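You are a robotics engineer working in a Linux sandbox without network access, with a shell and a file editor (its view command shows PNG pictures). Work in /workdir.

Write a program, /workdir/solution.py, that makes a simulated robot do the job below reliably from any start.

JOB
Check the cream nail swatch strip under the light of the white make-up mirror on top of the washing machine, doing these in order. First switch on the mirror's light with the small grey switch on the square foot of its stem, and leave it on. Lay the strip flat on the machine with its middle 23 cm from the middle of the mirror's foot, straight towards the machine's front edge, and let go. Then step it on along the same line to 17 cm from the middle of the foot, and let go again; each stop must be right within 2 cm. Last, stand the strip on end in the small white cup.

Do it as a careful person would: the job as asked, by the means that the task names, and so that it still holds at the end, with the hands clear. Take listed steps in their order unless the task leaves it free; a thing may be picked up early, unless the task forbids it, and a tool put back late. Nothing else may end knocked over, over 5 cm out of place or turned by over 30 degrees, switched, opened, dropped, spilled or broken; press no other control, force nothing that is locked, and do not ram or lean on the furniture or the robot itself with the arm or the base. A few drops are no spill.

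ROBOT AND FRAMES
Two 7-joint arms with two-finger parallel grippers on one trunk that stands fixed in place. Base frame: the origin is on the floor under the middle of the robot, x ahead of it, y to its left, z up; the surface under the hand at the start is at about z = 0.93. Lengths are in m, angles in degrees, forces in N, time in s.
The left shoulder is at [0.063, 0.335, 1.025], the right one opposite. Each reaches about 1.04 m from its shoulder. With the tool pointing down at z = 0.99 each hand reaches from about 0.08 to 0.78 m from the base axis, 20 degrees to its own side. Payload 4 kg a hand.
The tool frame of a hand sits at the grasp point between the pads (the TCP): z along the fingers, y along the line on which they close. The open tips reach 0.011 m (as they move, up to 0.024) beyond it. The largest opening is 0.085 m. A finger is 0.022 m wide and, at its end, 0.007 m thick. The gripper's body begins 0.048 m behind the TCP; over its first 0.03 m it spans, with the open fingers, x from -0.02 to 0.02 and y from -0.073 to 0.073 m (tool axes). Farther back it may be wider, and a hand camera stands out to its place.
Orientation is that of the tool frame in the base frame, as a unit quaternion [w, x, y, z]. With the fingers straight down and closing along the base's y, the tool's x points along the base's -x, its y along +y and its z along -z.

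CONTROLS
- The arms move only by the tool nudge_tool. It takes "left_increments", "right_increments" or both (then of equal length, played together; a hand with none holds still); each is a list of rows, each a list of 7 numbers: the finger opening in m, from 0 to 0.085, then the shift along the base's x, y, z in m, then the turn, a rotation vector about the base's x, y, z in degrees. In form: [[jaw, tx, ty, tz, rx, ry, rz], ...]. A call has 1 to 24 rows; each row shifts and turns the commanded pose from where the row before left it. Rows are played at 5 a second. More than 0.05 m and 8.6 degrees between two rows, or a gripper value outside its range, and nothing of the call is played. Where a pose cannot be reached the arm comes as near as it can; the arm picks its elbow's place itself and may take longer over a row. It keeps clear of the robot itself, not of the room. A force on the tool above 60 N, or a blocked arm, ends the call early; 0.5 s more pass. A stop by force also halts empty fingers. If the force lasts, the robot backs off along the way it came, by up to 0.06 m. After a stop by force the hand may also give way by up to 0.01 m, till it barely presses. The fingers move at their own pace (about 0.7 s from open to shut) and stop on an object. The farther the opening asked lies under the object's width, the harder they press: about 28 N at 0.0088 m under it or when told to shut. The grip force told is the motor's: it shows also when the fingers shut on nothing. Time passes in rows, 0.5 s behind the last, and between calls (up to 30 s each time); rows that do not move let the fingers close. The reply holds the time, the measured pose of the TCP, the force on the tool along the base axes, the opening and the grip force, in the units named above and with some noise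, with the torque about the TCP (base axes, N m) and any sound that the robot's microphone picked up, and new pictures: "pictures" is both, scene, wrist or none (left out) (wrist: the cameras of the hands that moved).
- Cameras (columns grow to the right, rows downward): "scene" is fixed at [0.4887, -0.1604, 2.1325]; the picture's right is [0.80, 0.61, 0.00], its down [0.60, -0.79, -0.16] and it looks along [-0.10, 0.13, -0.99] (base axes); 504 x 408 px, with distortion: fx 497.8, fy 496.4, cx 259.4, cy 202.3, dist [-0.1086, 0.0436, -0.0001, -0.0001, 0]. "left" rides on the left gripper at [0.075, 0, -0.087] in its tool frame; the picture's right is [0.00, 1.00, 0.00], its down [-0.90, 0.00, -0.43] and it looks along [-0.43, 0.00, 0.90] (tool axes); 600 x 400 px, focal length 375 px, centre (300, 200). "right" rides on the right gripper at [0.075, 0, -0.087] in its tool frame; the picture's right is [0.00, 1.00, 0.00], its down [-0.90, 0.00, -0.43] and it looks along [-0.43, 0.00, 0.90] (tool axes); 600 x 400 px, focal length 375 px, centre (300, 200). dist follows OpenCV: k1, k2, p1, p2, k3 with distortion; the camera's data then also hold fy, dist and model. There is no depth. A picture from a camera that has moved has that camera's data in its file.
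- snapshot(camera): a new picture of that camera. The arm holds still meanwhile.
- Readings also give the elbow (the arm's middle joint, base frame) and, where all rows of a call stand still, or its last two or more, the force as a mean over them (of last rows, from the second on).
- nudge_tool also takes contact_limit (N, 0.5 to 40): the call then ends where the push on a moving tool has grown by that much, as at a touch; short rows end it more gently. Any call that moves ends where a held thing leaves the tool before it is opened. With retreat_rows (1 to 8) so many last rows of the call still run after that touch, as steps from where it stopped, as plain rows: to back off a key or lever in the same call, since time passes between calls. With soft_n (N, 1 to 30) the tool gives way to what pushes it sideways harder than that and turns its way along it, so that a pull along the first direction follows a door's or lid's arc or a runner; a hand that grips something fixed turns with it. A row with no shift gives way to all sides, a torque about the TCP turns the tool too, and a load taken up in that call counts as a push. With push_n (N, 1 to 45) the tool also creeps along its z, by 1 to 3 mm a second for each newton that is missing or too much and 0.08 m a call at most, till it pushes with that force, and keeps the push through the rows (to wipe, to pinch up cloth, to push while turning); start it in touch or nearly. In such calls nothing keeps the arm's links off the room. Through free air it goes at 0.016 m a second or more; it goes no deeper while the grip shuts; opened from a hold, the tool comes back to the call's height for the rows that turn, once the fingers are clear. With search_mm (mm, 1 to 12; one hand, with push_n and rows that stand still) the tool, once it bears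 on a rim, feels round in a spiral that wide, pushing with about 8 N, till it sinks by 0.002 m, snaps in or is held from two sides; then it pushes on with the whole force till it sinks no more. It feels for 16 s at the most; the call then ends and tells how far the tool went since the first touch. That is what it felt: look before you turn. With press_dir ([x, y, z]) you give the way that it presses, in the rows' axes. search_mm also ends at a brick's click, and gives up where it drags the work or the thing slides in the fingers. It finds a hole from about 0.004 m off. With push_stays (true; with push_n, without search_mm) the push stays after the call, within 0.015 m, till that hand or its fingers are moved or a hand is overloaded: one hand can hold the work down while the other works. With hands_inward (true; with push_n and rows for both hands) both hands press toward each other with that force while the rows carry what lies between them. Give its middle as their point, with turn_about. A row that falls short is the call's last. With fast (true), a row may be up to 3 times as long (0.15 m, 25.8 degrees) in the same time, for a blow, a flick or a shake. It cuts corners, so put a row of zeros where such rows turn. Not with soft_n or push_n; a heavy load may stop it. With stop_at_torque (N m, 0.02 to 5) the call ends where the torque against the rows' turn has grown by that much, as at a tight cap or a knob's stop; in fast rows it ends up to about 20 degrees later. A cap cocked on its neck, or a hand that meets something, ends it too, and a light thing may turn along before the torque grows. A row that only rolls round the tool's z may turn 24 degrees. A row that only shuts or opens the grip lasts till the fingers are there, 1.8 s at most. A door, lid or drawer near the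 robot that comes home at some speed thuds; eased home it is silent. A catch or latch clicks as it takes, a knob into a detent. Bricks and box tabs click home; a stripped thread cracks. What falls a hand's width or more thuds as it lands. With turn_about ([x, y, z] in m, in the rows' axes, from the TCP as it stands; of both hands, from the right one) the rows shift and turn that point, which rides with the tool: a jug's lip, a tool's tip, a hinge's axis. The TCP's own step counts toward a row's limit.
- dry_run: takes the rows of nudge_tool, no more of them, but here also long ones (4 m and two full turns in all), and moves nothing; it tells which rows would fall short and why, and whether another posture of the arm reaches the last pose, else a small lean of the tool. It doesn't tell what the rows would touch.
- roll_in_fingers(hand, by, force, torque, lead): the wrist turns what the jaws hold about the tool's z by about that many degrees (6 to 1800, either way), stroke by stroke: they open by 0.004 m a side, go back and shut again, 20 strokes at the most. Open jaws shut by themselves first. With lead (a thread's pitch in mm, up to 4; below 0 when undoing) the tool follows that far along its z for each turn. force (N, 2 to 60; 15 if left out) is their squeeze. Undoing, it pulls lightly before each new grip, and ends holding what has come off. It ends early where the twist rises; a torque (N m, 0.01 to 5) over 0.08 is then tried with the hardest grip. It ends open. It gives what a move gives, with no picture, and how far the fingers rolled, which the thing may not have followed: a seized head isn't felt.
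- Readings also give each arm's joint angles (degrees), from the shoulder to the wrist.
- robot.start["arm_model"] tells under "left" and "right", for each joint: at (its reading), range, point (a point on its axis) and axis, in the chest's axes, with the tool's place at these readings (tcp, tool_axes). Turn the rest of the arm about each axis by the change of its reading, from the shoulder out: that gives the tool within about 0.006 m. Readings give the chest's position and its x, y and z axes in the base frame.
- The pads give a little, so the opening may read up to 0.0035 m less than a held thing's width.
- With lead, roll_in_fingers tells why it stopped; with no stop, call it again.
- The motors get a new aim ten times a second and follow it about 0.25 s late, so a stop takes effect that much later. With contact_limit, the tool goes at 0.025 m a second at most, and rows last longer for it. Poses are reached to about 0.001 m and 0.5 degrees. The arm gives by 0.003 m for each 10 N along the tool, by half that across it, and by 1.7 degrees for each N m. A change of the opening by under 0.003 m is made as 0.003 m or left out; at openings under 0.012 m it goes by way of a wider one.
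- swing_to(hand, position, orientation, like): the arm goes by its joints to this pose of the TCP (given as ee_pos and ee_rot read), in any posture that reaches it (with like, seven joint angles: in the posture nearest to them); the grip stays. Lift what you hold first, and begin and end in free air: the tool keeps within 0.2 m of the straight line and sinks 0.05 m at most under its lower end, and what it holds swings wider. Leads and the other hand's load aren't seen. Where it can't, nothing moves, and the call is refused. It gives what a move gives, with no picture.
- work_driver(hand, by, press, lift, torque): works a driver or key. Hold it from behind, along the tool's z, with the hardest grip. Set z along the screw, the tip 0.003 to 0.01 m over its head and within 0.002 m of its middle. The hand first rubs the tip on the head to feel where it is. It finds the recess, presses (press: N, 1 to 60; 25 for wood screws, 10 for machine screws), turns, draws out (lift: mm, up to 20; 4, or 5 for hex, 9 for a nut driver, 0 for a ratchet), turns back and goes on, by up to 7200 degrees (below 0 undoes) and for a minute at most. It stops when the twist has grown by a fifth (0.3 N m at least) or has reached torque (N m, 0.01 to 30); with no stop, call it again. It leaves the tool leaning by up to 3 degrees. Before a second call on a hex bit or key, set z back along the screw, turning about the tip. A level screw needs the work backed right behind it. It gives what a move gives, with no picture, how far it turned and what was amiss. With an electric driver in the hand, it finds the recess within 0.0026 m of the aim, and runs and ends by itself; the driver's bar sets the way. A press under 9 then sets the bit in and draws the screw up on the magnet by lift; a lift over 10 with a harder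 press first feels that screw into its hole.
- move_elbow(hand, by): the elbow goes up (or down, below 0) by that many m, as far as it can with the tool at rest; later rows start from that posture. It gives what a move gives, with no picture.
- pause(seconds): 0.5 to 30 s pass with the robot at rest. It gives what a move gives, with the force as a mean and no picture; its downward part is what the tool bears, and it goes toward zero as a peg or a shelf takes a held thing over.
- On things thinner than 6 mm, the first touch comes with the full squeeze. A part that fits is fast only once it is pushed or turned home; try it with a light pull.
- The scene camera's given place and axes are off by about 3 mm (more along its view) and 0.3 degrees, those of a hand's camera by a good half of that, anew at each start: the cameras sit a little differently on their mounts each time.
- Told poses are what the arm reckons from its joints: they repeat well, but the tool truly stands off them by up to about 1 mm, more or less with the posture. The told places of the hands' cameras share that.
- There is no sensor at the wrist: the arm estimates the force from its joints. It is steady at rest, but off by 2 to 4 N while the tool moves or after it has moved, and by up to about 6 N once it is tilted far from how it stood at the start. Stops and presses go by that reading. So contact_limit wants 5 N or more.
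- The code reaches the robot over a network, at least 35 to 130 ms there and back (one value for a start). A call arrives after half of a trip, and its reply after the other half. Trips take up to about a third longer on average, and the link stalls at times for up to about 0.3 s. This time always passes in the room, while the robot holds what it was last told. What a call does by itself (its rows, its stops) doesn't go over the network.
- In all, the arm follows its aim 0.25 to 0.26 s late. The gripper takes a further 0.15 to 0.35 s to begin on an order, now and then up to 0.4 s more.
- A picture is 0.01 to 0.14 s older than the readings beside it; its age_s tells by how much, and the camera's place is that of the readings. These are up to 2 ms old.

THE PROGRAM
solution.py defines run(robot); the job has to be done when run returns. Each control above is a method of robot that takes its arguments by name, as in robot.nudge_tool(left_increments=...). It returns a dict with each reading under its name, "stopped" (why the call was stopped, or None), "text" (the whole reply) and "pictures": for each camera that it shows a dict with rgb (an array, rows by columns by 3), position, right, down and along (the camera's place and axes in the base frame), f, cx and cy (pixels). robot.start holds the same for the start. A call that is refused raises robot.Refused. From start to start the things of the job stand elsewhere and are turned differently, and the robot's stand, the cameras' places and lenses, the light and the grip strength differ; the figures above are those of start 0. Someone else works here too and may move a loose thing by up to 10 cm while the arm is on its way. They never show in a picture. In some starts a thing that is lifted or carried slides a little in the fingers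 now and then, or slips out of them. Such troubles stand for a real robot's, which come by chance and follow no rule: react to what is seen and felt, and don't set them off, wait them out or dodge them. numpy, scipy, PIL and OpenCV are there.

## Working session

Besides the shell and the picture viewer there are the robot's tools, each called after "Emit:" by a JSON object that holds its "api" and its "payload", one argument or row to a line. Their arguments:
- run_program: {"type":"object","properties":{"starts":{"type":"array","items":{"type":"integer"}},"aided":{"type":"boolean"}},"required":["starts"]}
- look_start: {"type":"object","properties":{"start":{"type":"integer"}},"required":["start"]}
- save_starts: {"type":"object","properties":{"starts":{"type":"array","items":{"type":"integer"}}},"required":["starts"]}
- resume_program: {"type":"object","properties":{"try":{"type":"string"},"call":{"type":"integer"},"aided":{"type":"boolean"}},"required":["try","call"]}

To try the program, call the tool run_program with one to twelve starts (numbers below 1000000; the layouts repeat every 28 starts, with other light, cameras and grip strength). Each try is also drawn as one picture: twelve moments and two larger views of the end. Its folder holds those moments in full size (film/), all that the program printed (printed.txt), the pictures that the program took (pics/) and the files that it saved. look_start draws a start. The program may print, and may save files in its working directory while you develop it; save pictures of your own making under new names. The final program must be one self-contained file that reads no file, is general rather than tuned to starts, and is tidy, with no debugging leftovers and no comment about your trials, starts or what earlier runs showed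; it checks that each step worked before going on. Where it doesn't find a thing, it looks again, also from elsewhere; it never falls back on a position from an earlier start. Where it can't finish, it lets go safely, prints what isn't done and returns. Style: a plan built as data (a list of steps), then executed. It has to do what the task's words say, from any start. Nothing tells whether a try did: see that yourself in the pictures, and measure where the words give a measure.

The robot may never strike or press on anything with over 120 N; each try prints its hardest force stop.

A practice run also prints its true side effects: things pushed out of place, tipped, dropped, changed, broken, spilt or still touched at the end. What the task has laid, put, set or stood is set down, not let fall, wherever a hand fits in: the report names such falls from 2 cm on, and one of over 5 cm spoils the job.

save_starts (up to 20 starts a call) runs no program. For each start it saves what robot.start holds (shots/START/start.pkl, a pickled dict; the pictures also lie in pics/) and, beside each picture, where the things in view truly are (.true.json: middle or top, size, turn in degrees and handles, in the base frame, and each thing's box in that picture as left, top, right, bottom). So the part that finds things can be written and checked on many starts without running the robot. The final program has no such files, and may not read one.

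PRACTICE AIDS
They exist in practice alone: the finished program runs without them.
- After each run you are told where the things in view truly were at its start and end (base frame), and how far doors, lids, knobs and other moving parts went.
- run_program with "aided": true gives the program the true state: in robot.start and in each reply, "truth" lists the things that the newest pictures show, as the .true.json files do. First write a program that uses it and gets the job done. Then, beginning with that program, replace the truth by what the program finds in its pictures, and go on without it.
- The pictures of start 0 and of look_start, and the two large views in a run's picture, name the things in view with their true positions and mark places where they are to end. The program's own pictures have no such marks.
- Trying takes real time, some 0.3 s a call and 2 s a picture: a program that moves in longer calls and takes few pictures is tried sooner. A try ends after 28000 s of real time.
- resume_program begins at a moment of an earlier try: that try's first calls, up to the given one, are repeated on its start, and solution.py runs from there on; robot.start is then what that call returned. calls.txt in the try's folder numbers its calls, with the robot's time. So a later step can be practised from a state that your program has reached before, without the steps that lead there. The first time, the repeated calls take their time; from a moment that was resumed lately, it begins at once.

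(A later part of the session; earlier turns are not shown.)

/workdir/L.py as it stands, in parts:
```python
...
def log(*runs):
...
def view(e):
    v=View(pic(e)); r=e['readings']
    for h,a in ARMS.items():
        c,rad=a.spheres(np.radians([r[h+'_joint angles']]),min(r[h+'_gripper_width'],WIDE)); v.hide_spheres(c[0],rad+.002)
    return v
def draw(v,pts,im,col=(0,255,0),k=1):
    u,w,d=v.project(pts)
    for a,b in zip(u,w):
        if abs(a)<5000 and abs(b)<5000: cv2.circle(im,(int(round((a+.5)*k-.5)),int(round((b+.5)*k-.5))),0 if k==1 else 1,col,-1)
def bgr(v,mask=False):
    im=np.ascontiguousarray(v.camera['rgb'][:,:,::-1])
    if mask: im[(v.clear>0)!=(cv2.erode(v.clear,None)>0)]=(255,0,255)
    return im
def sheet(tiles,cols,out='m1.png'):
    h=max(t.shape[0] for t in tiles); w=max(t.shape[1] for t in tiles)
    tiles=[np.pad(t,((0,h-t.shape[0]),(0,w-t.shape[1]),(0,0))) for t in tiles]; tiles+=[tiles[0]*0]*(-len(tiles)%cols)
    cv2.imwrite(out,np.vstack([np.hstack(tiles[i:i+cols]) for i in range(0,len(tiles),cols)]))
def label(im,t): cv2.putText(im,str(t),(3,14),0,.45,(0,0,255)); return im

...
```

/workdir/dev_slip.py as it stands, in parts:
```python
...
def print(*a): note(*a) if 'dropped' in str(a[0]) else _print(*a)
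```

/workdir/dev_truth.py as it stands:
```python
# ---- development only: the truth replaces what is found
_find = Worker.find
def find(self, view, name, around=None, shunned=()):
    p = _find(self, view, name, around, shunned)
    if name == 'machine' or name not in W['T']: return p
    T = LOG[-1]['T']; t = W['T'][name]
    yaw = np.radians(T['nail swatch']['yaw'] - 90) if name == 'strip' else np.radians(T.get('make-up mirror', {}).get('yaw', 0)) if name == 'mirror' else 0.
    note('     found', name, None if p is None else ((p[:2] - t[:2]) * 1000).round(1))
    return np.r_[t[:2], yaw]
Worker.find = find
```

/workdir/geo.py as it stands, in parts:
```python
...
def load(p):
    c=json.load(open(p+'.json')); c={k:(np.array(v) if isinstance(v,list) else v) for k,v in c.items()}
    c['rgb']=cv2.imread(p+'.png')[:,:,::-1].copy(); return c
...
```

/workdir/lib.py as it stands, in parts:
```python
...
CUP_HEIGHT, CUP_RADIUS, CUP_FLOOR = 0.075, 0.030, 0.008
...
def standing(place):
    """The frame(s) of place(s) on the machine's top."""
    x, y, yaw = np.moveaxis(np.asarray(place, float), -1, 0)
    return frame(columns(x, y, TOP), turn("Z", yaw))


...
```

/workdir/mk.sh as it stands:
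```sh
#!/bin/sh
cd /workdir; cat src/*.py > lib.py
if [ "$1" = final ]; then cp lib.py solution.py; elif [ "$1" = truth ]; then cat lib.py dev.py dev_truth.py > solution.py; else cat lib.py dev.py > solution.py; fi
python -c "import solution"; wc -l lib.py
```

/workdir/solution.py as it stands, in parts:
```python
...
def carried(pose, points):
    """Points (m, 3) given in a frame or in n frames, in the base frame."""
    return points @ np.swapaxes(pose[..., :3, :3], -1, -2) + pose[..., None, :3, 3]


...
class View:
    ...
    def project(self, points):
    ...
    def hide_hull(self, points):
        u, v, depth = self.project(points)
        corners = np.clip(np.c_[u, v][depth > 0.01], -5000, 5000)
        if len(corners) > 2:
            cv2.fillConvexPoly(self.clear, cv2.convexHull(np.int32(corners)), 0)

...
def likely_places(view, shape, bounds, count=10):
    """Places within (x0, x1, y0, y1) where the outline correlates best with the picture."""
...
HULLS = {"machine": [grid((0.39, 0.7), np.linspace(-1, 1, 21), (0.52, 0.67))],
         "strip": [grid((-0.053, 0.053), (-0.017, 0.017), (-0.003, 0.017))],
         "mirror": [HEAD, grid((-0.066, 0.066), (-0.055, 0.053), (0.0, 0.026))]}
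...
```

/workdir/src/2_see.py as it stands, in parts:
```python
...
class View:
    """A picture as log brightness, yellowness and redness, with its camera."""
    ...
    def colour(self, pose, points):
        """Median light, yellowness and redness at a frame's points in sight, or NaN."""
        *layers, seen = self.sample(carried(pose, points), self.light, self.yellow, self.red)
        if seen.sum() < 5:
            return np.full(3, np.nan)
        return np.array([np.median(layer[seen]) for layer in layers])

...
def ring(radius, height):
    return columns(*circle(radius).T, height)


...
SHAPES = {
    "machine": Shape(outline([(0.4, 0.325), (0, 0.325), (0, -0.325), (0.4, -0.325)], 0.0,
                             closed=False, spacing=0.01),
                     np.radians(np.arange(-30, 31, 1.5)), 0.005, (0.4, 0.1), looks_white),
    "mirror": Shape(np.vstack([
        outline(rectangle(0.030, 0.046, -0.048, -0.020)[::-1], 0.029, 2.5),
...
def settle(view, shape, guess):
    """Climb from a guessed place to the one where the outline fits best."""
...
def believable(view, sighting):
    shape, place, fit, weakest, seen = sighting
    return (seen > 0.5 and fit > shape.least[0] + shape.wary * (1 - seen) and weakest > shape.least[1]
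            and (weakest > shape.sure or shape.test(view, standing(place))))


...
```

```bash
cd /workdir; export OMP_NUM_THREADS=1; cat > e37.py <<'E'
import json,cv2,numpy as np,glob
from L import *
def V(s,n):
    f=glob.glob(f'runs/021_start{s}/pics/{n:03d}_*.png')[0]
    p=json.load(open(f[:-3]+'json')); p['rgb']=cv2.imread(f)[...,::-1]; return View(p)
tiles=[]
for s,n,name,g in (('2809',92,'cup',(.534,.099,0)),('2814',119,'cup',(.564,.261,0)),('2814',23,'strip',(.544,-.283,0)),('2814',34,'strip',(.544,-.283,0)),('2824',88,'strip',(.51,.111,0)),('2824',94,'strip',(.51,.111,0))):
    v=V(s,n); im=bgr(v).copy()
    for d in ((0,np.pi) if name=='strip' else (0,)):
        r=settle(v,SHAPES[name],np.add(g,(0,0,d))); pose=standing(r.place)
        extra=[v.colour(pose, ring(radius, CUP_HEIGHT)).round(2) for radius in (0.016, 0.029)] if name=='cup' else ''
        print(s,n,name,r.place.round(3),'fit %.2f weak %.2f seen %.2f'%r[2:],believable(v,r),SHAPES[name].test(v,pose),extra)
    tiles.append(label(cv2.resize(im,(480,320)),f'{s}:{n}'))
sheet(tiles,3)
E
python3 e37.py
```

```text
2809 92 cup [0.534 0.099 0.   ] fit 0.00 weak 0.00 seen 0.00 False False [array([nan, nan, nan]), array([nan, nan, nan])]
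2814 119 cup [0.564 0.261 0.   ] fit 0.00 weak 0.00 seen 0.00 False False [array([nan, nan, nan]), array([nan, nan, nan])]
2814 23 strip [ 0.545 -0.282 -0.027] fit 0.28 weak -0.22 seen 1.00 False False 
2814 23 strip [ 0.545 -0.283  3.131] fit 0.18 weak -0.47 seen 1.00 False False 
2814 34 strip [ 0.546 -0.282 -0.01 ] fit 0.68 weak 0.56 seen 1.00 True True 
2814 34 strip [ 0.547 -0.282  3.131] fit 0.54 weak 0.29 seen 1.00 False False 
2824 88 strip [ 0.513  0.111 -0.01 ] fit 0.52 weak 0.20 seen 1.00 False False 
2824 88 strip [0.514 0.11  3.107] fit 0.43 weak 0.28 seen 1.00 False False 
2824 94 strip [ 0.513  0.111 -0.004] fit 0.69 weak 0.36 seen 1.00 False False 
2824 94 strip [0.513 0.111 3.131] fit 0.57 weak 0.36 seen 1.00 False False 
```

View /workdir/m1.png

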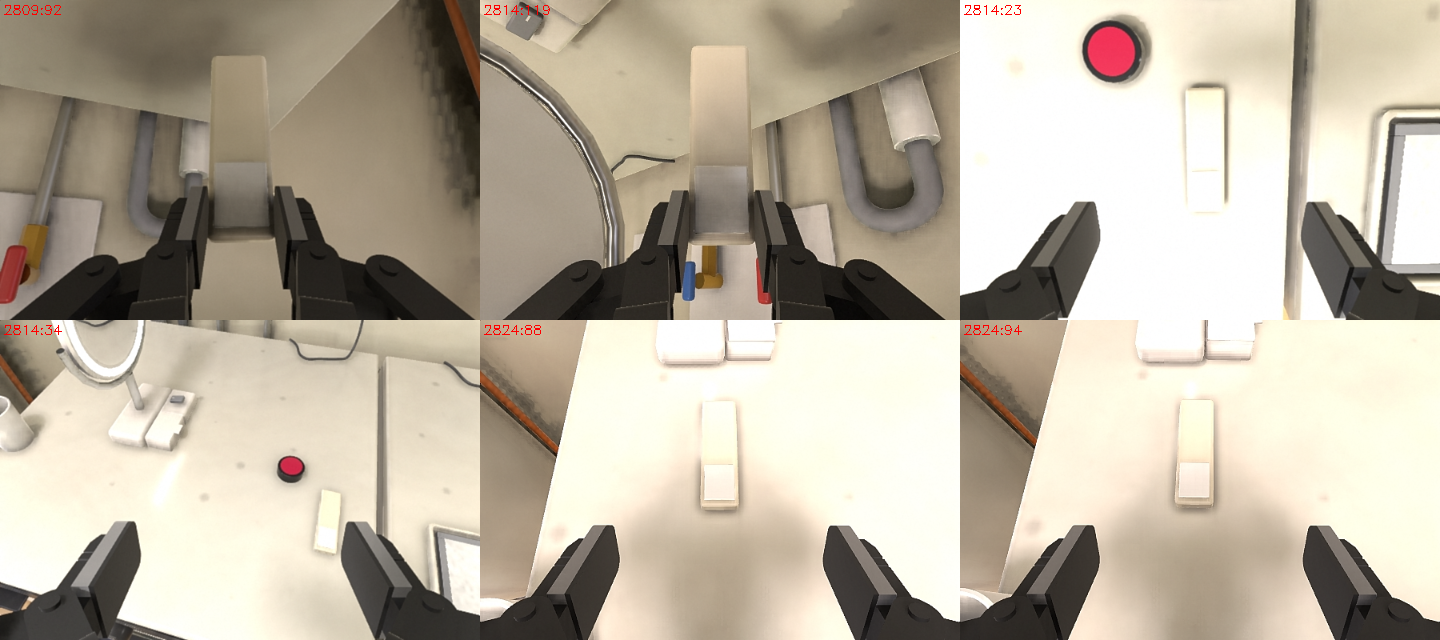

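```bash
cd /workdir; cp solution.py final_v2.py; ./mk.sh
```

```text
1179 lib.py
```

Emit:
{"api": "run_program", "payload": {
  "starts": [2809,2814,2824],
  "aided": true
}}

```text
start 2809: the program ran to its end; ended at 211 s after 93 calls; force stops 0; side effects: none; picture: runs/022_start2809/film.png
truly, at the start (base frame, m): mirror light switch middle [0.777, -0.159, 0.958], turned to -0.0 degrees (shut 0.0, open 24.0); nail swatch middle [0.516, -0.217, 0.937], turned 90.0 degrees; washer top top [0.625, -0.025, 0.93], turned -90.0 degrees; rinsing cup middle [0.534, 0.099, 0.968], turned 66.0 degrees; washer program dial middle [0.286, -0.02, 0.856], turned to -0.0 degrees (shut 0.0, open 315.0); washer power button middle [0.294, -0.205, 0.84], slid to -0.0 (shut 0.0, open 0.002); washer start button middle [0.294, -0.31, 0.84], slid to -0.0 (shut 0.0, open 0.002); washer soap drawer middle [0.377, 0.191, 0.85], slid to 0.0 (shut 0.0, open 0.2); make-up mirror head middle [0.74, -0.1, 1.13], turned to 0.0 degrees (shut 0.0, open 60.0); gel polish pot middle [0.607, -0.31, 0.939], turned 0.0 degrees
truly, at the end (base frame, m): mirror light switch middle [0.775, -0.164, 0.958], turned to 23.8 degrees (shut 0.0, open 24.0); nail swatch middle [0.534, 0.101, 0.989], turned -170.0 degrees; washer top top [0.625, -0.025, 0.93], turned -90.0 degrees; rinsing cup middle [0.534, 0.099, 0.968], turned 66.0 degrees; lint screen middle [0.45, -0.54, 0.954], turned 0.0 degrees; dryer water tank middle [0.368, -0.482, 0.848], slid to 0.0 (shut 0.0, open 0.2); gel polish pot middle [0.607, -0.31, 0.939], turned 0.0 degrees; washer soap drawer middle [0.377, 0.191, 0.85], slid to 0.0 (shut 0.0, open 0.2); dryer program dial middle [0.286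, -0.695, 0.856], turned to -0.0 degrees (shut 0.0, open 315.0)
truly, parts that move: mirror light switch turns from 0 (shut) to 24 (open) degrees: -0 at the start, -0 to 24 on the way, 23.8 at the end; washer program dial turns from 0 (shut) to 315 (open) degrees: -0 at the start, -0 to -0 on the way, -0 at the end; washer power button slides from 0 (shut) to 2 (open) mm: -0 at the start, -0 to -0 on the way, -0 at the end; washer start button slides from 0 (shut) to 2 (open) mm: -0 at the start, -0 to -0 on the way, -0 at the end; washer soap drawer slides from 0 (shut) to 200 (open) mm: 0 at the start, 0 to 0 on the way, 0 at the end; make-up mirror head turns from 0 (shut) to 60 (open) degrees: 0 at the start, 0 to 0 on the way, 0 at the end; dryer water tank slides from 0 (shut) to 200 (open) mm: 0 at the start, 0 to 0 on the way, 0 at the end; make-up mirror lid turns from 0 (shut) to 92 (open) degrees: -0 at the start, -0 to -0 on the way, -0 at the end
SB stand the strip on end in the cup: the cup isn't where it was expected

start 2814: the program ran to its end; ended at 370 s after 169 calls; force stops 0; side effects: none; picture: runs/022_start2814/film.png
truly, at the start (base frame, m): mirror light switch middle [0.709, 0.011, 0.958], turned to -0.0 degrees (shut 0.0, open 24.0); nail swatch middle [0.544, -0.283, 0.937], turned 90.0 degrees; washer top top [0.675, -0.025, 0.93], turned -90.0 degrees; rinsing cup middle [0.564, 0.261, 0.968], turned 178.0 degrees; make-up mirror head middle [0.672, 0.07, 1.13], turned to 0.0 degrees (shut 0.0, open 60.0); washer program dial middle [0.336, -0.02, 0.856], turned to -0.0 degrees (shut 0.0, open 315.0); washer power button middle [0.344, -0.205, 0.84], slid to -0.0 (shut 0.0, open 0.002); gel polish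 pot middle [0.62, -0.215, 0.939], turned 0.0 degrees; washer soap drawer middle [0.427, 0.191, 0.85], slid to 0.0 (shut 0.0, open 0.2); make-up mirror lid middle [0.642, 0.008, 0.956], turned to -0.0 degrees (shut 0.0, open 92.0); washer start button middle [0.344, -0.31, 0.84], slid to -0.0 (shut 0.0, open 0.002); make-up mirror middle [0.672, 0.044, 1.03], turned 0.0 degrees
truly, at the end (base frame, m): mirror light switch middle [0.709, 0.013, 0.958], turned to 24.0 degrees (shut 0.0, open 24.0); nail swatch middle [0.566, 0.259, 0.989], turned -70.0 degrees; washer top top [0.675, -0.025, 0.93], turned -90.0 degrees; rinsing cup middle [0.564, 0.261, 0.968], turned 178.0 degrees; lint screen middle [0.5, -0.54, 0.954], turned 0.0 degrees; dryer water tank middle [0.418, -0.482, 0.848], slid to 0.0 (shut 0.0, open 0.2); lint ball middle [0.47, -0.7, 0.935], turned 150.0 degrees; washer soap drawer middle [0.427, 0.191, 0.85], slid to 0.0 (shut 0.0, open 0.2); dryer program dial middle [0.336, -0.695, 0.856], turned to -0.0 degrees (shut 0.0, open 315.0); gel polish pot middle [0.62, -0.215, 0.939], turned 0.0 degrees; lint ball middle [0.57, -0.73, 0.935], turned 100.0 degrees
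truly, parts that move: mirror light switch turns from 0 (shut) to 24 (open) degrees: -0 at the start, -0 to 24 on the way, 24 at the end; make-up mirror head turns from 0 (shut) to 60 (open) degrees: 0 at the start, 0 to 0 on the way, 0 at the end; washer program dial turns from 0 (shut) to 315 (open) degrees: -0 at the start, -0 to -0 on the way, -0 at the end; washer power button slides from 0 (shut) to 2 (open) mm: -0 at the start, -0 to -0 on the way, -0 at the end; washer soap drawer slides from 0 (shut) to 200 (open) mm: 0 at the start, 0 to 0 on the way, 0 at the end; make-up mirror lid turns from 0 (shut) to 92 (open) degrees: -0 at the start, -0 to -0 on the way, -0 at the end; washer start button slides from 0 (shut) to 2 (open) mm: -0 at the start, -0 to -0 on the way, -0 at the end; dryer water tank slides from 0 (shut) to 200 (open) mm: 0 at the start, 0 to 0 on the way, 0 at the end
SB lay the strip 23 cm from the mirror's foot: the strip isn't where it was expected
SB lay the strip 23 cm from the mirror's foot: the strip isn't where it was expected
SB lay the strip 23 cm from the mirror's foot: not found: strip
SB lay the strip 23 cm from the mirror's foot: the strip isn't where it was expected
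SB lay the strip 23 cm from the mirror's foot: the strip isn't where it was expected
SB lay the strip 23 cm from the mirror's foot: not found: strip
SB stand the strip on end in the cup: the cup isn't where it was expected

start 2824: the program ran to its end; ended at 190 s after 84 calls; force stops 0; side effects: none; picture: runs/022_start2824/film.png
truly, at the start (base frame, m): mirror light switch middle [0.717, 0.082, 0.958], turned to -0.0 degrees (shut 0.0, open 24.0); nail swatch middle [0.402, -0.006, 0.937], turned 90.0 degrees; washer top top [0.625, -0.075, 0.93], turned -90.0 degrees; rinsing cup middle [0.367, 0.225, 0.968], turned -45.0 degrees; washer program dial middle [0.286, -0.07, 0.856], turned to -0.0 degrees (shut 0.0, open 315.0); washer soap drawer middle [0.377, 0.141, 0.85], slid to 0.0 (shut 0.0, open 0.2); make-up mirror head middle [0.68, 0.141, 1.13], turned to 0.0 degrees (shut 0.0, open 60.0); make-up mirror lid middle [0.65, 0.079, 0.956], turned to -0.0 degrees (shut 0.0, open 92.0); gel polish pot middle [0.57, -0.305, 0.939], turned 0.0 degrees; washer power button middle [0.294, -0.255, 0.84], slid to -0.0 (shut 0.0, open 0.002); make-up mirror middle [0.68, 0.115, 1.03], turned 0.0 degrees
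truly, at the end (base frame, m): mirror light switch middle [0.717, 0.084, 0.958], turned to 24.0 degrees (shut 0.0, open 24.0); nail swatch middle [0.366, 0.227, 0.989], turned 10.0 degrees; washer top top [0.625, -0.075, 0.93], turned -90.0 degrees; rinsing cup middle [0.367, 0.225, 0.968], turned -45.0 degrees; lint screen middle [0.45, -0.59, 0.954], turned 0.0 degrees; dryer water tank middle [0.368, -0.532, 0.848], slid to 0.0 (shut 0.0, open 0.2); gel polish pot middle [0.57, -0.305, 0.939], turned 0.0 degrees; water heater dial middle [0.435, 0.698, 0.96], turned to 90.0 degrees (shut 0.0, open 180.0); washer soap drawer middle [0.377, 0.141, 0.85], slid to 0.0 (shut 0.0, open 0.2); dryer program dial middle [0.286, -0.745, 0.856], turned to -0.0 degrees (shut 0.0, open 315.0); make-up mirror head middle [0.68, 0.141, 1.13], turned to 0.0 degrees (shut 0.0, open 60.0)
truly, parts that move: mirror light switch turns from 0 (shut) to 24 (open) degrees: -0 at the start, -0 to 24 on the way, 24 at the end; washer program dial turns from 0 (shut) to 315 (open) degrees: -0 at the start, -0 to -0 on the way, -0 at the end; washer soap drawer slides from 0 (shut) to 200 (open) mm: 0 at the start, 0 to 0 on the way, 0 at the end; make-up mirror head turns from 0 (shut) to 60 (open) degrees: 0 at the start, 0 to 0 on the way, 0 at the end; make-up mirror lid turns from 0 (shut) to 92 (open) degrees: -0 at the start, -0 to -0 on the way, -0 at the end; washer power button slides from 0 (shut) to 2 (open) mm: -0 at the start, -0 to -0 on the way, -0 at the end; water heater dial turns from 0 (shut) to 180 (open) degrees: 90 at the start, 90 to 90 on the way, 90 at the end; washer start button slides from 0 (shut) to 2 (open) mm: -0 at the start, -0 to -0 on the way, -0 at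 the end
```

```bash
cd /workdir; cp final_v2.py solution.py; for s in 2809 2814; do echo == $s; grep -n "look\|True)\|Setback\|Done" runs/022_start$s/dev.txt | grep -v "^.*has_left.*False" | sed 's/machine \[[^|]*|//; s/pot \[[^|]*|//' | cut -c1-200; done
```

```text
== 2809
4:  -> look 1.8s (' mirror [ 0.741 -0.131] 1.5 e[ 0.6 -6.3] |  cup [0.771 0.128] 0.0 e[236.7  29.1] | strip [ 0.516 -0.223] -0.2 e[-0.2 -6.5]', set())
21:Done: switch on the mirror's light
27:  -> look 0.3s (' mirror [ 0.741 -0.126] -3.0 e[2.7 5.8] |  cup [0.771 0.128] 0.0 e[236.7  29.1] | strip [ 0.516 -0.223] -0.2 e[-0.2 -6.5]', set())
54:  -> look 0.3s (' mirror [ 0.741 -0.126] -3.0 e[2.7 5.8] |  cup [0.771 0.128] 0.0 e[236.7  29.1] | strip [ 0.511 -0.127] -0.8 e[2.5 2.6]', set())
55:Done: lay the strip 23 cm from the mirror's foot
61:  -> look 0.3s (' mirror [ 0.741 -0.126] -3.0 e[2.7 5.8] |  cup [0.771 0.128] 0.0 e[236.7  29.1] | strip [ 0.511 -0.127] -0.8 e[2.5 2.6]', set())
90:  -> look 0.6s (' mirror [ 0.741 -0.126] -3.0 e[2.7 5.8] |  cup [0.771 0.128] 0.0 e[236.7  29.1] | strip [ 0.57  -0.131] -0.4 e[-1.5 -1.3]', set())
91:Done: step the strip on to 17 cm from the mirror's foot
97:  -> look 0.6s (' mirror [ 0.741 -0.126] -3.0 e[2.7 5.8] |  cup [0.771 0.128] 0.0 e[236.7  29.1] | strip [ 0.57  -0.131] -0.4 e[-1.5 -1.3]', set())
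115:  -> look 0.3s (' mirror [ 0.741 -0.126] -3.0 e[2.7 5.8] |  cup [0.771 0.128] 0.0 e[236.7  29.1] | strip [ 0.571 -0.131] -0.4 e[-1.5 -1.2]', {'strip'})
120:Setback while trying to stand the strip on end in the cup: the cup isn't where it was expected
133:  -> look 1.9s (' mirror [ 0.741 -0.126] -3.0 e[2.7 5.8] |  cup [0.533 0.093] 0.0 e[-1.  -5.7] | strip [ 0.572 -0.137] 0.4 e[ 0.5 -5.7]', set())
151:  -> look 0.3s (' mirror [ 0.741 -0.126] -3.0 e[2.7 5.8] |  cup [0.533 0.093] 0.0 e[-1.  -5.7] | strip [ 0.571 -0.132] 0.2 e[-1.3 -0.7]', {'strip'})
168:Done: stand the strip on end in the cup
== 2814
4:  -> look 1.8s (' mirror [0.676 0.048] 0.2 e[4.  3.3] |  cup [0.85  0.158] 0.0 e[ 285.8 -103.2] | strip [ 0.548 -0.279] -0.9 e[3.5 3.5]', set())
21:Done: switch on the mirror's light
27:  -> look 0.3s (' mirror [0.676 0.047] 0.4 e[3.9 2.4] |  cup [0.85  0.158] 0.0 e[ 285.8 -103.2] | strip [ 0.548 -0.279] -0.9 e[3.5 3.5]', set())
31:Setback while trying to lay the strip 23 cm from the mirror's foot: the strip isn't where it was expected
38:  -> look 1.7s (' mirror [0.676 0.047] 0.4 e[3.9 2.4] |  cup [0.85  0.158] 0.0 e[ 285.8 -103.2] | strip [ 0.548 -0.279] -0.9 e[3.5 3.5]', {'strip'})
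43:  -> look 1.7s (' mirror [0.676 0.047] 0.4 e[3.9 2.4] |  cup [0.85  0.158] 0.0 e[ 285.8 -103.2] | strip [ 0.548 -0.279] -0.9 e[3.5 3.5]', {'strip'})
46:  -> look 1.5s (' mirror [0.676 0.047] 0.4 e[3.9 2.4] |  cup [0.85  0.158] 0.0 e[ 285.8 -103.2] | strip [ 0.548 -0.279] -0.9 e[3.5 3.5]', {'strip'})
49:  -> look 1.4s (' mirror [0.676 0.047] 0.4 e[3.9 2.4] |  cup [0.85  0.158] 0.0 e[ 285.8 -103.2] | strip [ 0.548 -0.279] -0.9 e[3.5 3.5]', {'strip'})
52:  -> look 1.3s (' mirror [0.676 0.047] 0.4 e[3.9 2.4] |  cup [0.85  0.158] 0.0 e[ 285.8 -103.2] | strip [ 0.547 -0.281] 0.0 e[2.5 1.8]', set())
56:Setback while trying to lay the strip 23 cm from the mirror's foot: the strip isn't where it was expected
63:  -> look 1.5s (' mirror [0.676 0.047] 0.4 e[3.9 2.4] |  cup [0.85  0.158] 0.0 e[ 285.8 -103.2] | strip [ 0.547 -0.281] 0.0 e[2.5 1.8]', {'strip'})
68:  -> look 1.6s (' mirror [0.676 0.047] 0.4 e[3.9 2.4] |  cup [0.85  0.158] 0.0 e[ 285.8 -103.2] | strip [ 0.547 -0.281] 0.0 e[2.5 1.8]', {'strip'})
71:  -> look 1.3s (' mirror [0.676 0.047] 0.4 e[3.9 2.4] |  cup [0.85  0.158] 0.0 e[ 285.8 -103.2] | strip [ 0.547 -0.281] 0.0 e[2.5 1.8]', {'strip'})
74:  -> look 1.3s (' mirror [0.676 0.047] 0.4 e[3.9 2.4] |  cup [0.85  0.158] 0.0 e[ 285.8 -103.2] | strip [ 0.547 -0.281] 0.0 e[2.5 1.8]', {'strip'})
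77:  -> look 1.3s (' mirror [0.676 0.047] 0.4 e[3.9 2.4] |  cup [0.85  0.158] 0.0 e[ 285.8 -103.2] | strip [ 0.547 -0.281] 0.0 e[2.5 1.8]', {'strip'})
82:  -> look 1.5s (' mirror [0.676 0.047] 0.4 e[3.9 2.4] |  cup [0.85  0.158] 0.0 e[ 285.8 -103.2] | strip [ 0.547 -0.281] 0.0 e[2.5 1.8]', {'strip'})
85:  -> look 1.6s (' mirror [0.676 0.047] 0.4 e[3.9 2.4] |  cup [0.85  0.158] 0.0 e[ 285.8 -103.2] | strip [ 0.547 -0.281] 0.0 e[2.5 1.8]', {'strip'})
88:  -> look 1.6s (' mirror [0.676 0.047] 0.4 e[3.9 2.4] |  cup [0.85  0.158] 0.0 e[ 285.8 -103.2] | strip [ 0.547 -0.281] 0.0 e[2.5 1.8]', {'strip'})
89:Setback while trying to lay the strip 23 cm from the mirror's foot: not found: strip
96:  -> look 1.8s (' mirror [0.676 0.047] 0.4 e[3.9 2.4] |  cup [0.85  0.158] 0.0 e[ 285.8 -103.2] | strip [ 0.547 -0.279] -1.2 e[3.2 3.5]', set())
100:Setback while trying to lay the strip 23 cm from the mirror's foot: the strip isn't where it was expected
107:  -> look 1.8s (' mirror [0.676 0.047] 0.4 e[3.9 2.4] |  cup [0.85  0.158] 0.0 e[ 285.8 -103.2] | strip [ 0.547 -0.279] -1.2 e[3.2 3.5]', {'strip'})
112:  -> look 1.6s (' mirror [0.676 0.047] 0.4 e[3.9 2.4] |  cup [0.85  0.158] 0.0 e[ 285.8 -103.2] | strip [ 0.547 -0.279] -1.2 e[3.2 3.5]', {'strip'})
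115:  -> look 1.3s (' mirror [0.676 0.047] 0.4 e[3.9 2.4] |  cup [0.85  0.158] 0.0 e[ 285.8 -103.2] | strip [ 0.544 -0.282] 0.5 e[-0.5  1.2]', set())
119:Setback while trying to lay the strip 23 cm from the mirror's foot: the strip isn't where it was expected
126:  -> look 1.8s (' mirror [0.676 0.047] 0.4 e[3.9 2.4] |  cup [0.85  0.158] 0.0 e[ 285.8 -103.2] | strip [ 0.544 -0.282] 0.5 e[-0.5  1.2]', {'strip'})
131:  -> look 1.7s (' mirror [0.676 0.047] 0.4 e[3.9 2.4] |  cup [0.85  0.158] 0.0 e[ 285.8 -103.2] | strip [ 0.544 -0.282] 0.5 e[-0.5  1.2]', {'strip'})
134:  -> look 1.4s (' mirror [0.676 0.047] 0.4 e[3.9 2.4] |  cup [0.85  0.158] 0.0 e[ 285.8 -103.2] | strip [ 0.544 -0.282] 0.5 e[-0.5  1.2]', {'strip'})
137:  -> look 1.4s (' mirror [0.676 0.047] 0.4 e[3.9 2.4] |  cup [0.85  0.158] 0.0 e[ 285.8 -103.2] | strip [ 0.544 -0.282] 0.5 e[-0.5  1.2]', {'strip'})
140:  -> look 1.4s (' mirror [0.676 0.047] 0.4 e[3.9 2.4] |  cup [0.85  0.158] 0.0 e[ 285.8 -103.2] | strip [ 0.544 -0.282] 0.5 e[-0.5  1.2]', {'strip'})
145:  -> look 1.6s (' mirror [0.676 0.047] 0.4 e[3.9 2.4] |  cup [0.85  0.158] 0.0 e[ 285.8 -103.2] | strip [ 0.544 -0.282] 0.5 e[-0.5  1.2]', {'strip'})
148:  -> look 1.4s (' mirror [0.676 0.047] 0.4 e[3.9 2.4] |  cup [0.85  0.158] 0.0 e[ 285.8 -103.2] | strip [ 0.544 -0.282] 0.5 e[-0.5  1.2]', {'strip'})
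151:  -> look 1.6s (' mirror [0.676 0.047] 0.4 e[3.9 2.4] |  cup [0.85  0.158] 0.0 e[ 285.8 -103.2] | strip [ 0.544 -0.282] 0.5 e[-0.5  1.2]', {'strip'})
152:Setback while trying to lay the strip 23 cm from the mirror's foot: not found: strip
159:  -> look 1.7s (' mirror [0.676 0.047] 0.4 e[3.9 2.4] |  cup [0.85  0.158] 0.0 e[ 285.8 -103.2] | strip [ 0.547 -0.279] -1.2 e[3.2 3.5]', set())
186:  -> look 0.7s (' mirror [0.676 0.047] 0.4 e[3.9 2.4] |  cup [0.85  0.158] 0.0 e[ 285.8 -103.2] | strip [0.447 0.043] 0.0 e[2.  0.2]', set())
187:Done: lay the strip 23 cm from the mirror's foot
193:  -> look 0.7s (' mirror [0.676 0.047] 0.4 e[3.9 2.4] |  cup [0.85  0.158] 0.0 e[ 285.8 -103.2] | strip [0.447 0.043] 0.0 e[2.  0.2]', set())
220:  -> look 0.8s (' mirror [0.676 0.047] 0.4 e[3.9 2.4] |  cup [0.85  0.158] 0.0 e[ 285.8 -103.2] | strip [0.507 0.044] 0.2 e[1.7 0.6]', set())
221:Done: step the strip on to 17 cm from the mirror's foot
227:  -> look 0.7s (' mirror [0.676 0.047] 0.4 e[3.9 2.4] |  cup [0.85  0.158] 0.0 e[ 285.8 -103.2] | strip [0.507 0.044] 0.2 e[1.7 0.6]', set())
247:  -> look 0.3s (' mirror [0.676 0.047] 0.4 e[3.9 2.4] |  cup [0.85  0.158] 0.0 e[ 285.8 -103.2] | strip [0.502 0.042] 0.4 e[-2.9 -1.1]', {'strip'})
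252:Setback while trying to stand the strip on end in the cup: the cup isn't where it was expected
265:  -> look 1.7s (' mirror [0.676 0.047] 0.4 e[3.9 2.4] |  cup [0.567 0.263] 0.0 e[2.6 2.1] | strip [0.511 0.046] 0.2 e[3.3 3.5]', set())
274:  -> has_left 0.4s ('strip', True)
280:  -> has_left 0.4s ('strip', True)
281:  -> look 2.4s (' mirror [0.676 0.047] 0.4 e[3.9 2.4] |  cup [0.567 0.263] 0.0 e[2.6 2.1] | strip [0.551 0.136] 4.2 e[4.  2.5]', set())
299:  -> look 0.3s (' mirror [0.676 0.047] 0.4 e[3.9 2.4] |  cup [0.567 0.263] 0.0 e[2.6 2.1] | strip [0.544 0.131] 4.4 e[-2.9 -0.5]', {'strip'})
318:Done: stand the strip on end in the cup
```

```bash
cd /workdir; md5sum solution.py final_v2.py; export OMP_NUM_THREADS=1; cat > e38.py <<'E'
from L import *
Ls=log(22); tiles=[]
for s in ('2809','2814'):
    e=[e for e in Ls if e['start']==s][0]; e2=[e for e in Ls if e['start']==s][1]; v=view(e); pl=e2['places']
    for n in ('machine','mirror'):
        for pts in HULLS[n]: v.hide_hull(carried(standing(pl[n]),pts))
    b=np.repeat(pl['machine'][:2], 2) + (0.0, 0.6, -0.38, 0.315)
    im=cv2.resize(bgr(v),None,fx=3,fy=3,interpolation=cv2.INTER_CUBIC)
    for g in likely_places(v,SHAPES['cup'],b)[:4]+[np.r_[e['truth']['cup'][:2],0]]:
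        r=settle(v,SHAPES['cup'],g); pose=standing(r.place)
        print(s,r.place.round(3),'fit %.2f weak %.2f seen %.2f'%r[2:],believable(v,r),[v.colour(pose, ring(radius, CUP_HEIGHT)).round(2) for radius in (0.016, 0.029)])
        if r.fit>.6: draw(v,carried(pose,ring(.04,CUP_HEIGHT)),im,(0,255,0),3)
    u,w,_=v.project(np.array([[.68,.15,.95]])); u=int(u[0]*3);w=int(w[0]*3)
    tiles.append(label(im[max(w-300,0):w+300,max(u-350,0):u+350].copy(),s))
sheet(tiles,2)
E
python3 e38.py
```

```text
a9546edea8969d75cf3390ac7160b9cf  solution.py
a9546edea8969d75cf3390ac7160b9cf  final_v2.py
2809 [0.533 0.093 0.   ] fit 0.86 weak 0.77 seen 1.00 True [array([4.36, 0.09, 0.03], dtype=float32), array([5.27, 0.07, 0.02], dtype=float32)]
2809 [ 0.607 -0.299  0.   ] fit 0.79 weak 0.71 seen 1.00 False [array([4.36, 0.27, 0.75], dtype=float32), array([5.15, 0.11, 0.03], dtype=float32)]
2809 [0.771 0.128 0.   ] fit 0.87 weak 0.85 seen 0.62 True [array([3.54, 0.13, 0.08], dtype=float32), array([4.74, 0.11, 0.04], dtype=float32)]
2809 [0.771 0.254 0.   ] fit 0.84 weak 0.78 seen 0.66 True [array([3.77, 0.11, 0.08], dtype=float32), array([4.97, 0.11, 0.04], dtype=float32)]
2809 [0.533 0.094 0.   ] fit 0.86 weak 0.77 seen 1.00 True [array([4.38, 0.09, 0.03], dtype=float32), array([5.27, 0.07, 0.02], dtype=float32)]
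2814 [0.567 0.263 0.   ] fit 0.88 weak 0.79 seen 1.00 True [array([4.47, 0.09, 0.05], dtype=float32), array([5.26, 0.08, 0.05], dtype=float32)]
2814 [ 0.623 -0.194  0.   ] fit 0.79 weak 0.69 seen 1.00 False [array([4.25, 0.27, 0.8 ], dtype=float32), array([5.11, 0.11, 0.05], dtype=float32)]
2814 [0.85  0.158 0.   ] fit 0.89 weak 0.84 seen 0.62 True [array([3.93, 0.14, 0.11], dtype=float32), array([4.53, 0.12, 0.06], dtype=float32)]
2814 [0.849 0.031 0.   ] fit 0.85 weak 0.76 seen 0.62 True [array([4.  , 0.13, 0.11], dtype=float32), array([4.77, 0.14, 0.06], dtype=float32)]
2814 [0.567 0.263 0.   ] fit 0.88 weak 0.79 seen 1.00 True [array([4.46, 0.09, 0.05], dtype=float32), array([5.26, 0.08, 0.05], dtype=float32)]
```

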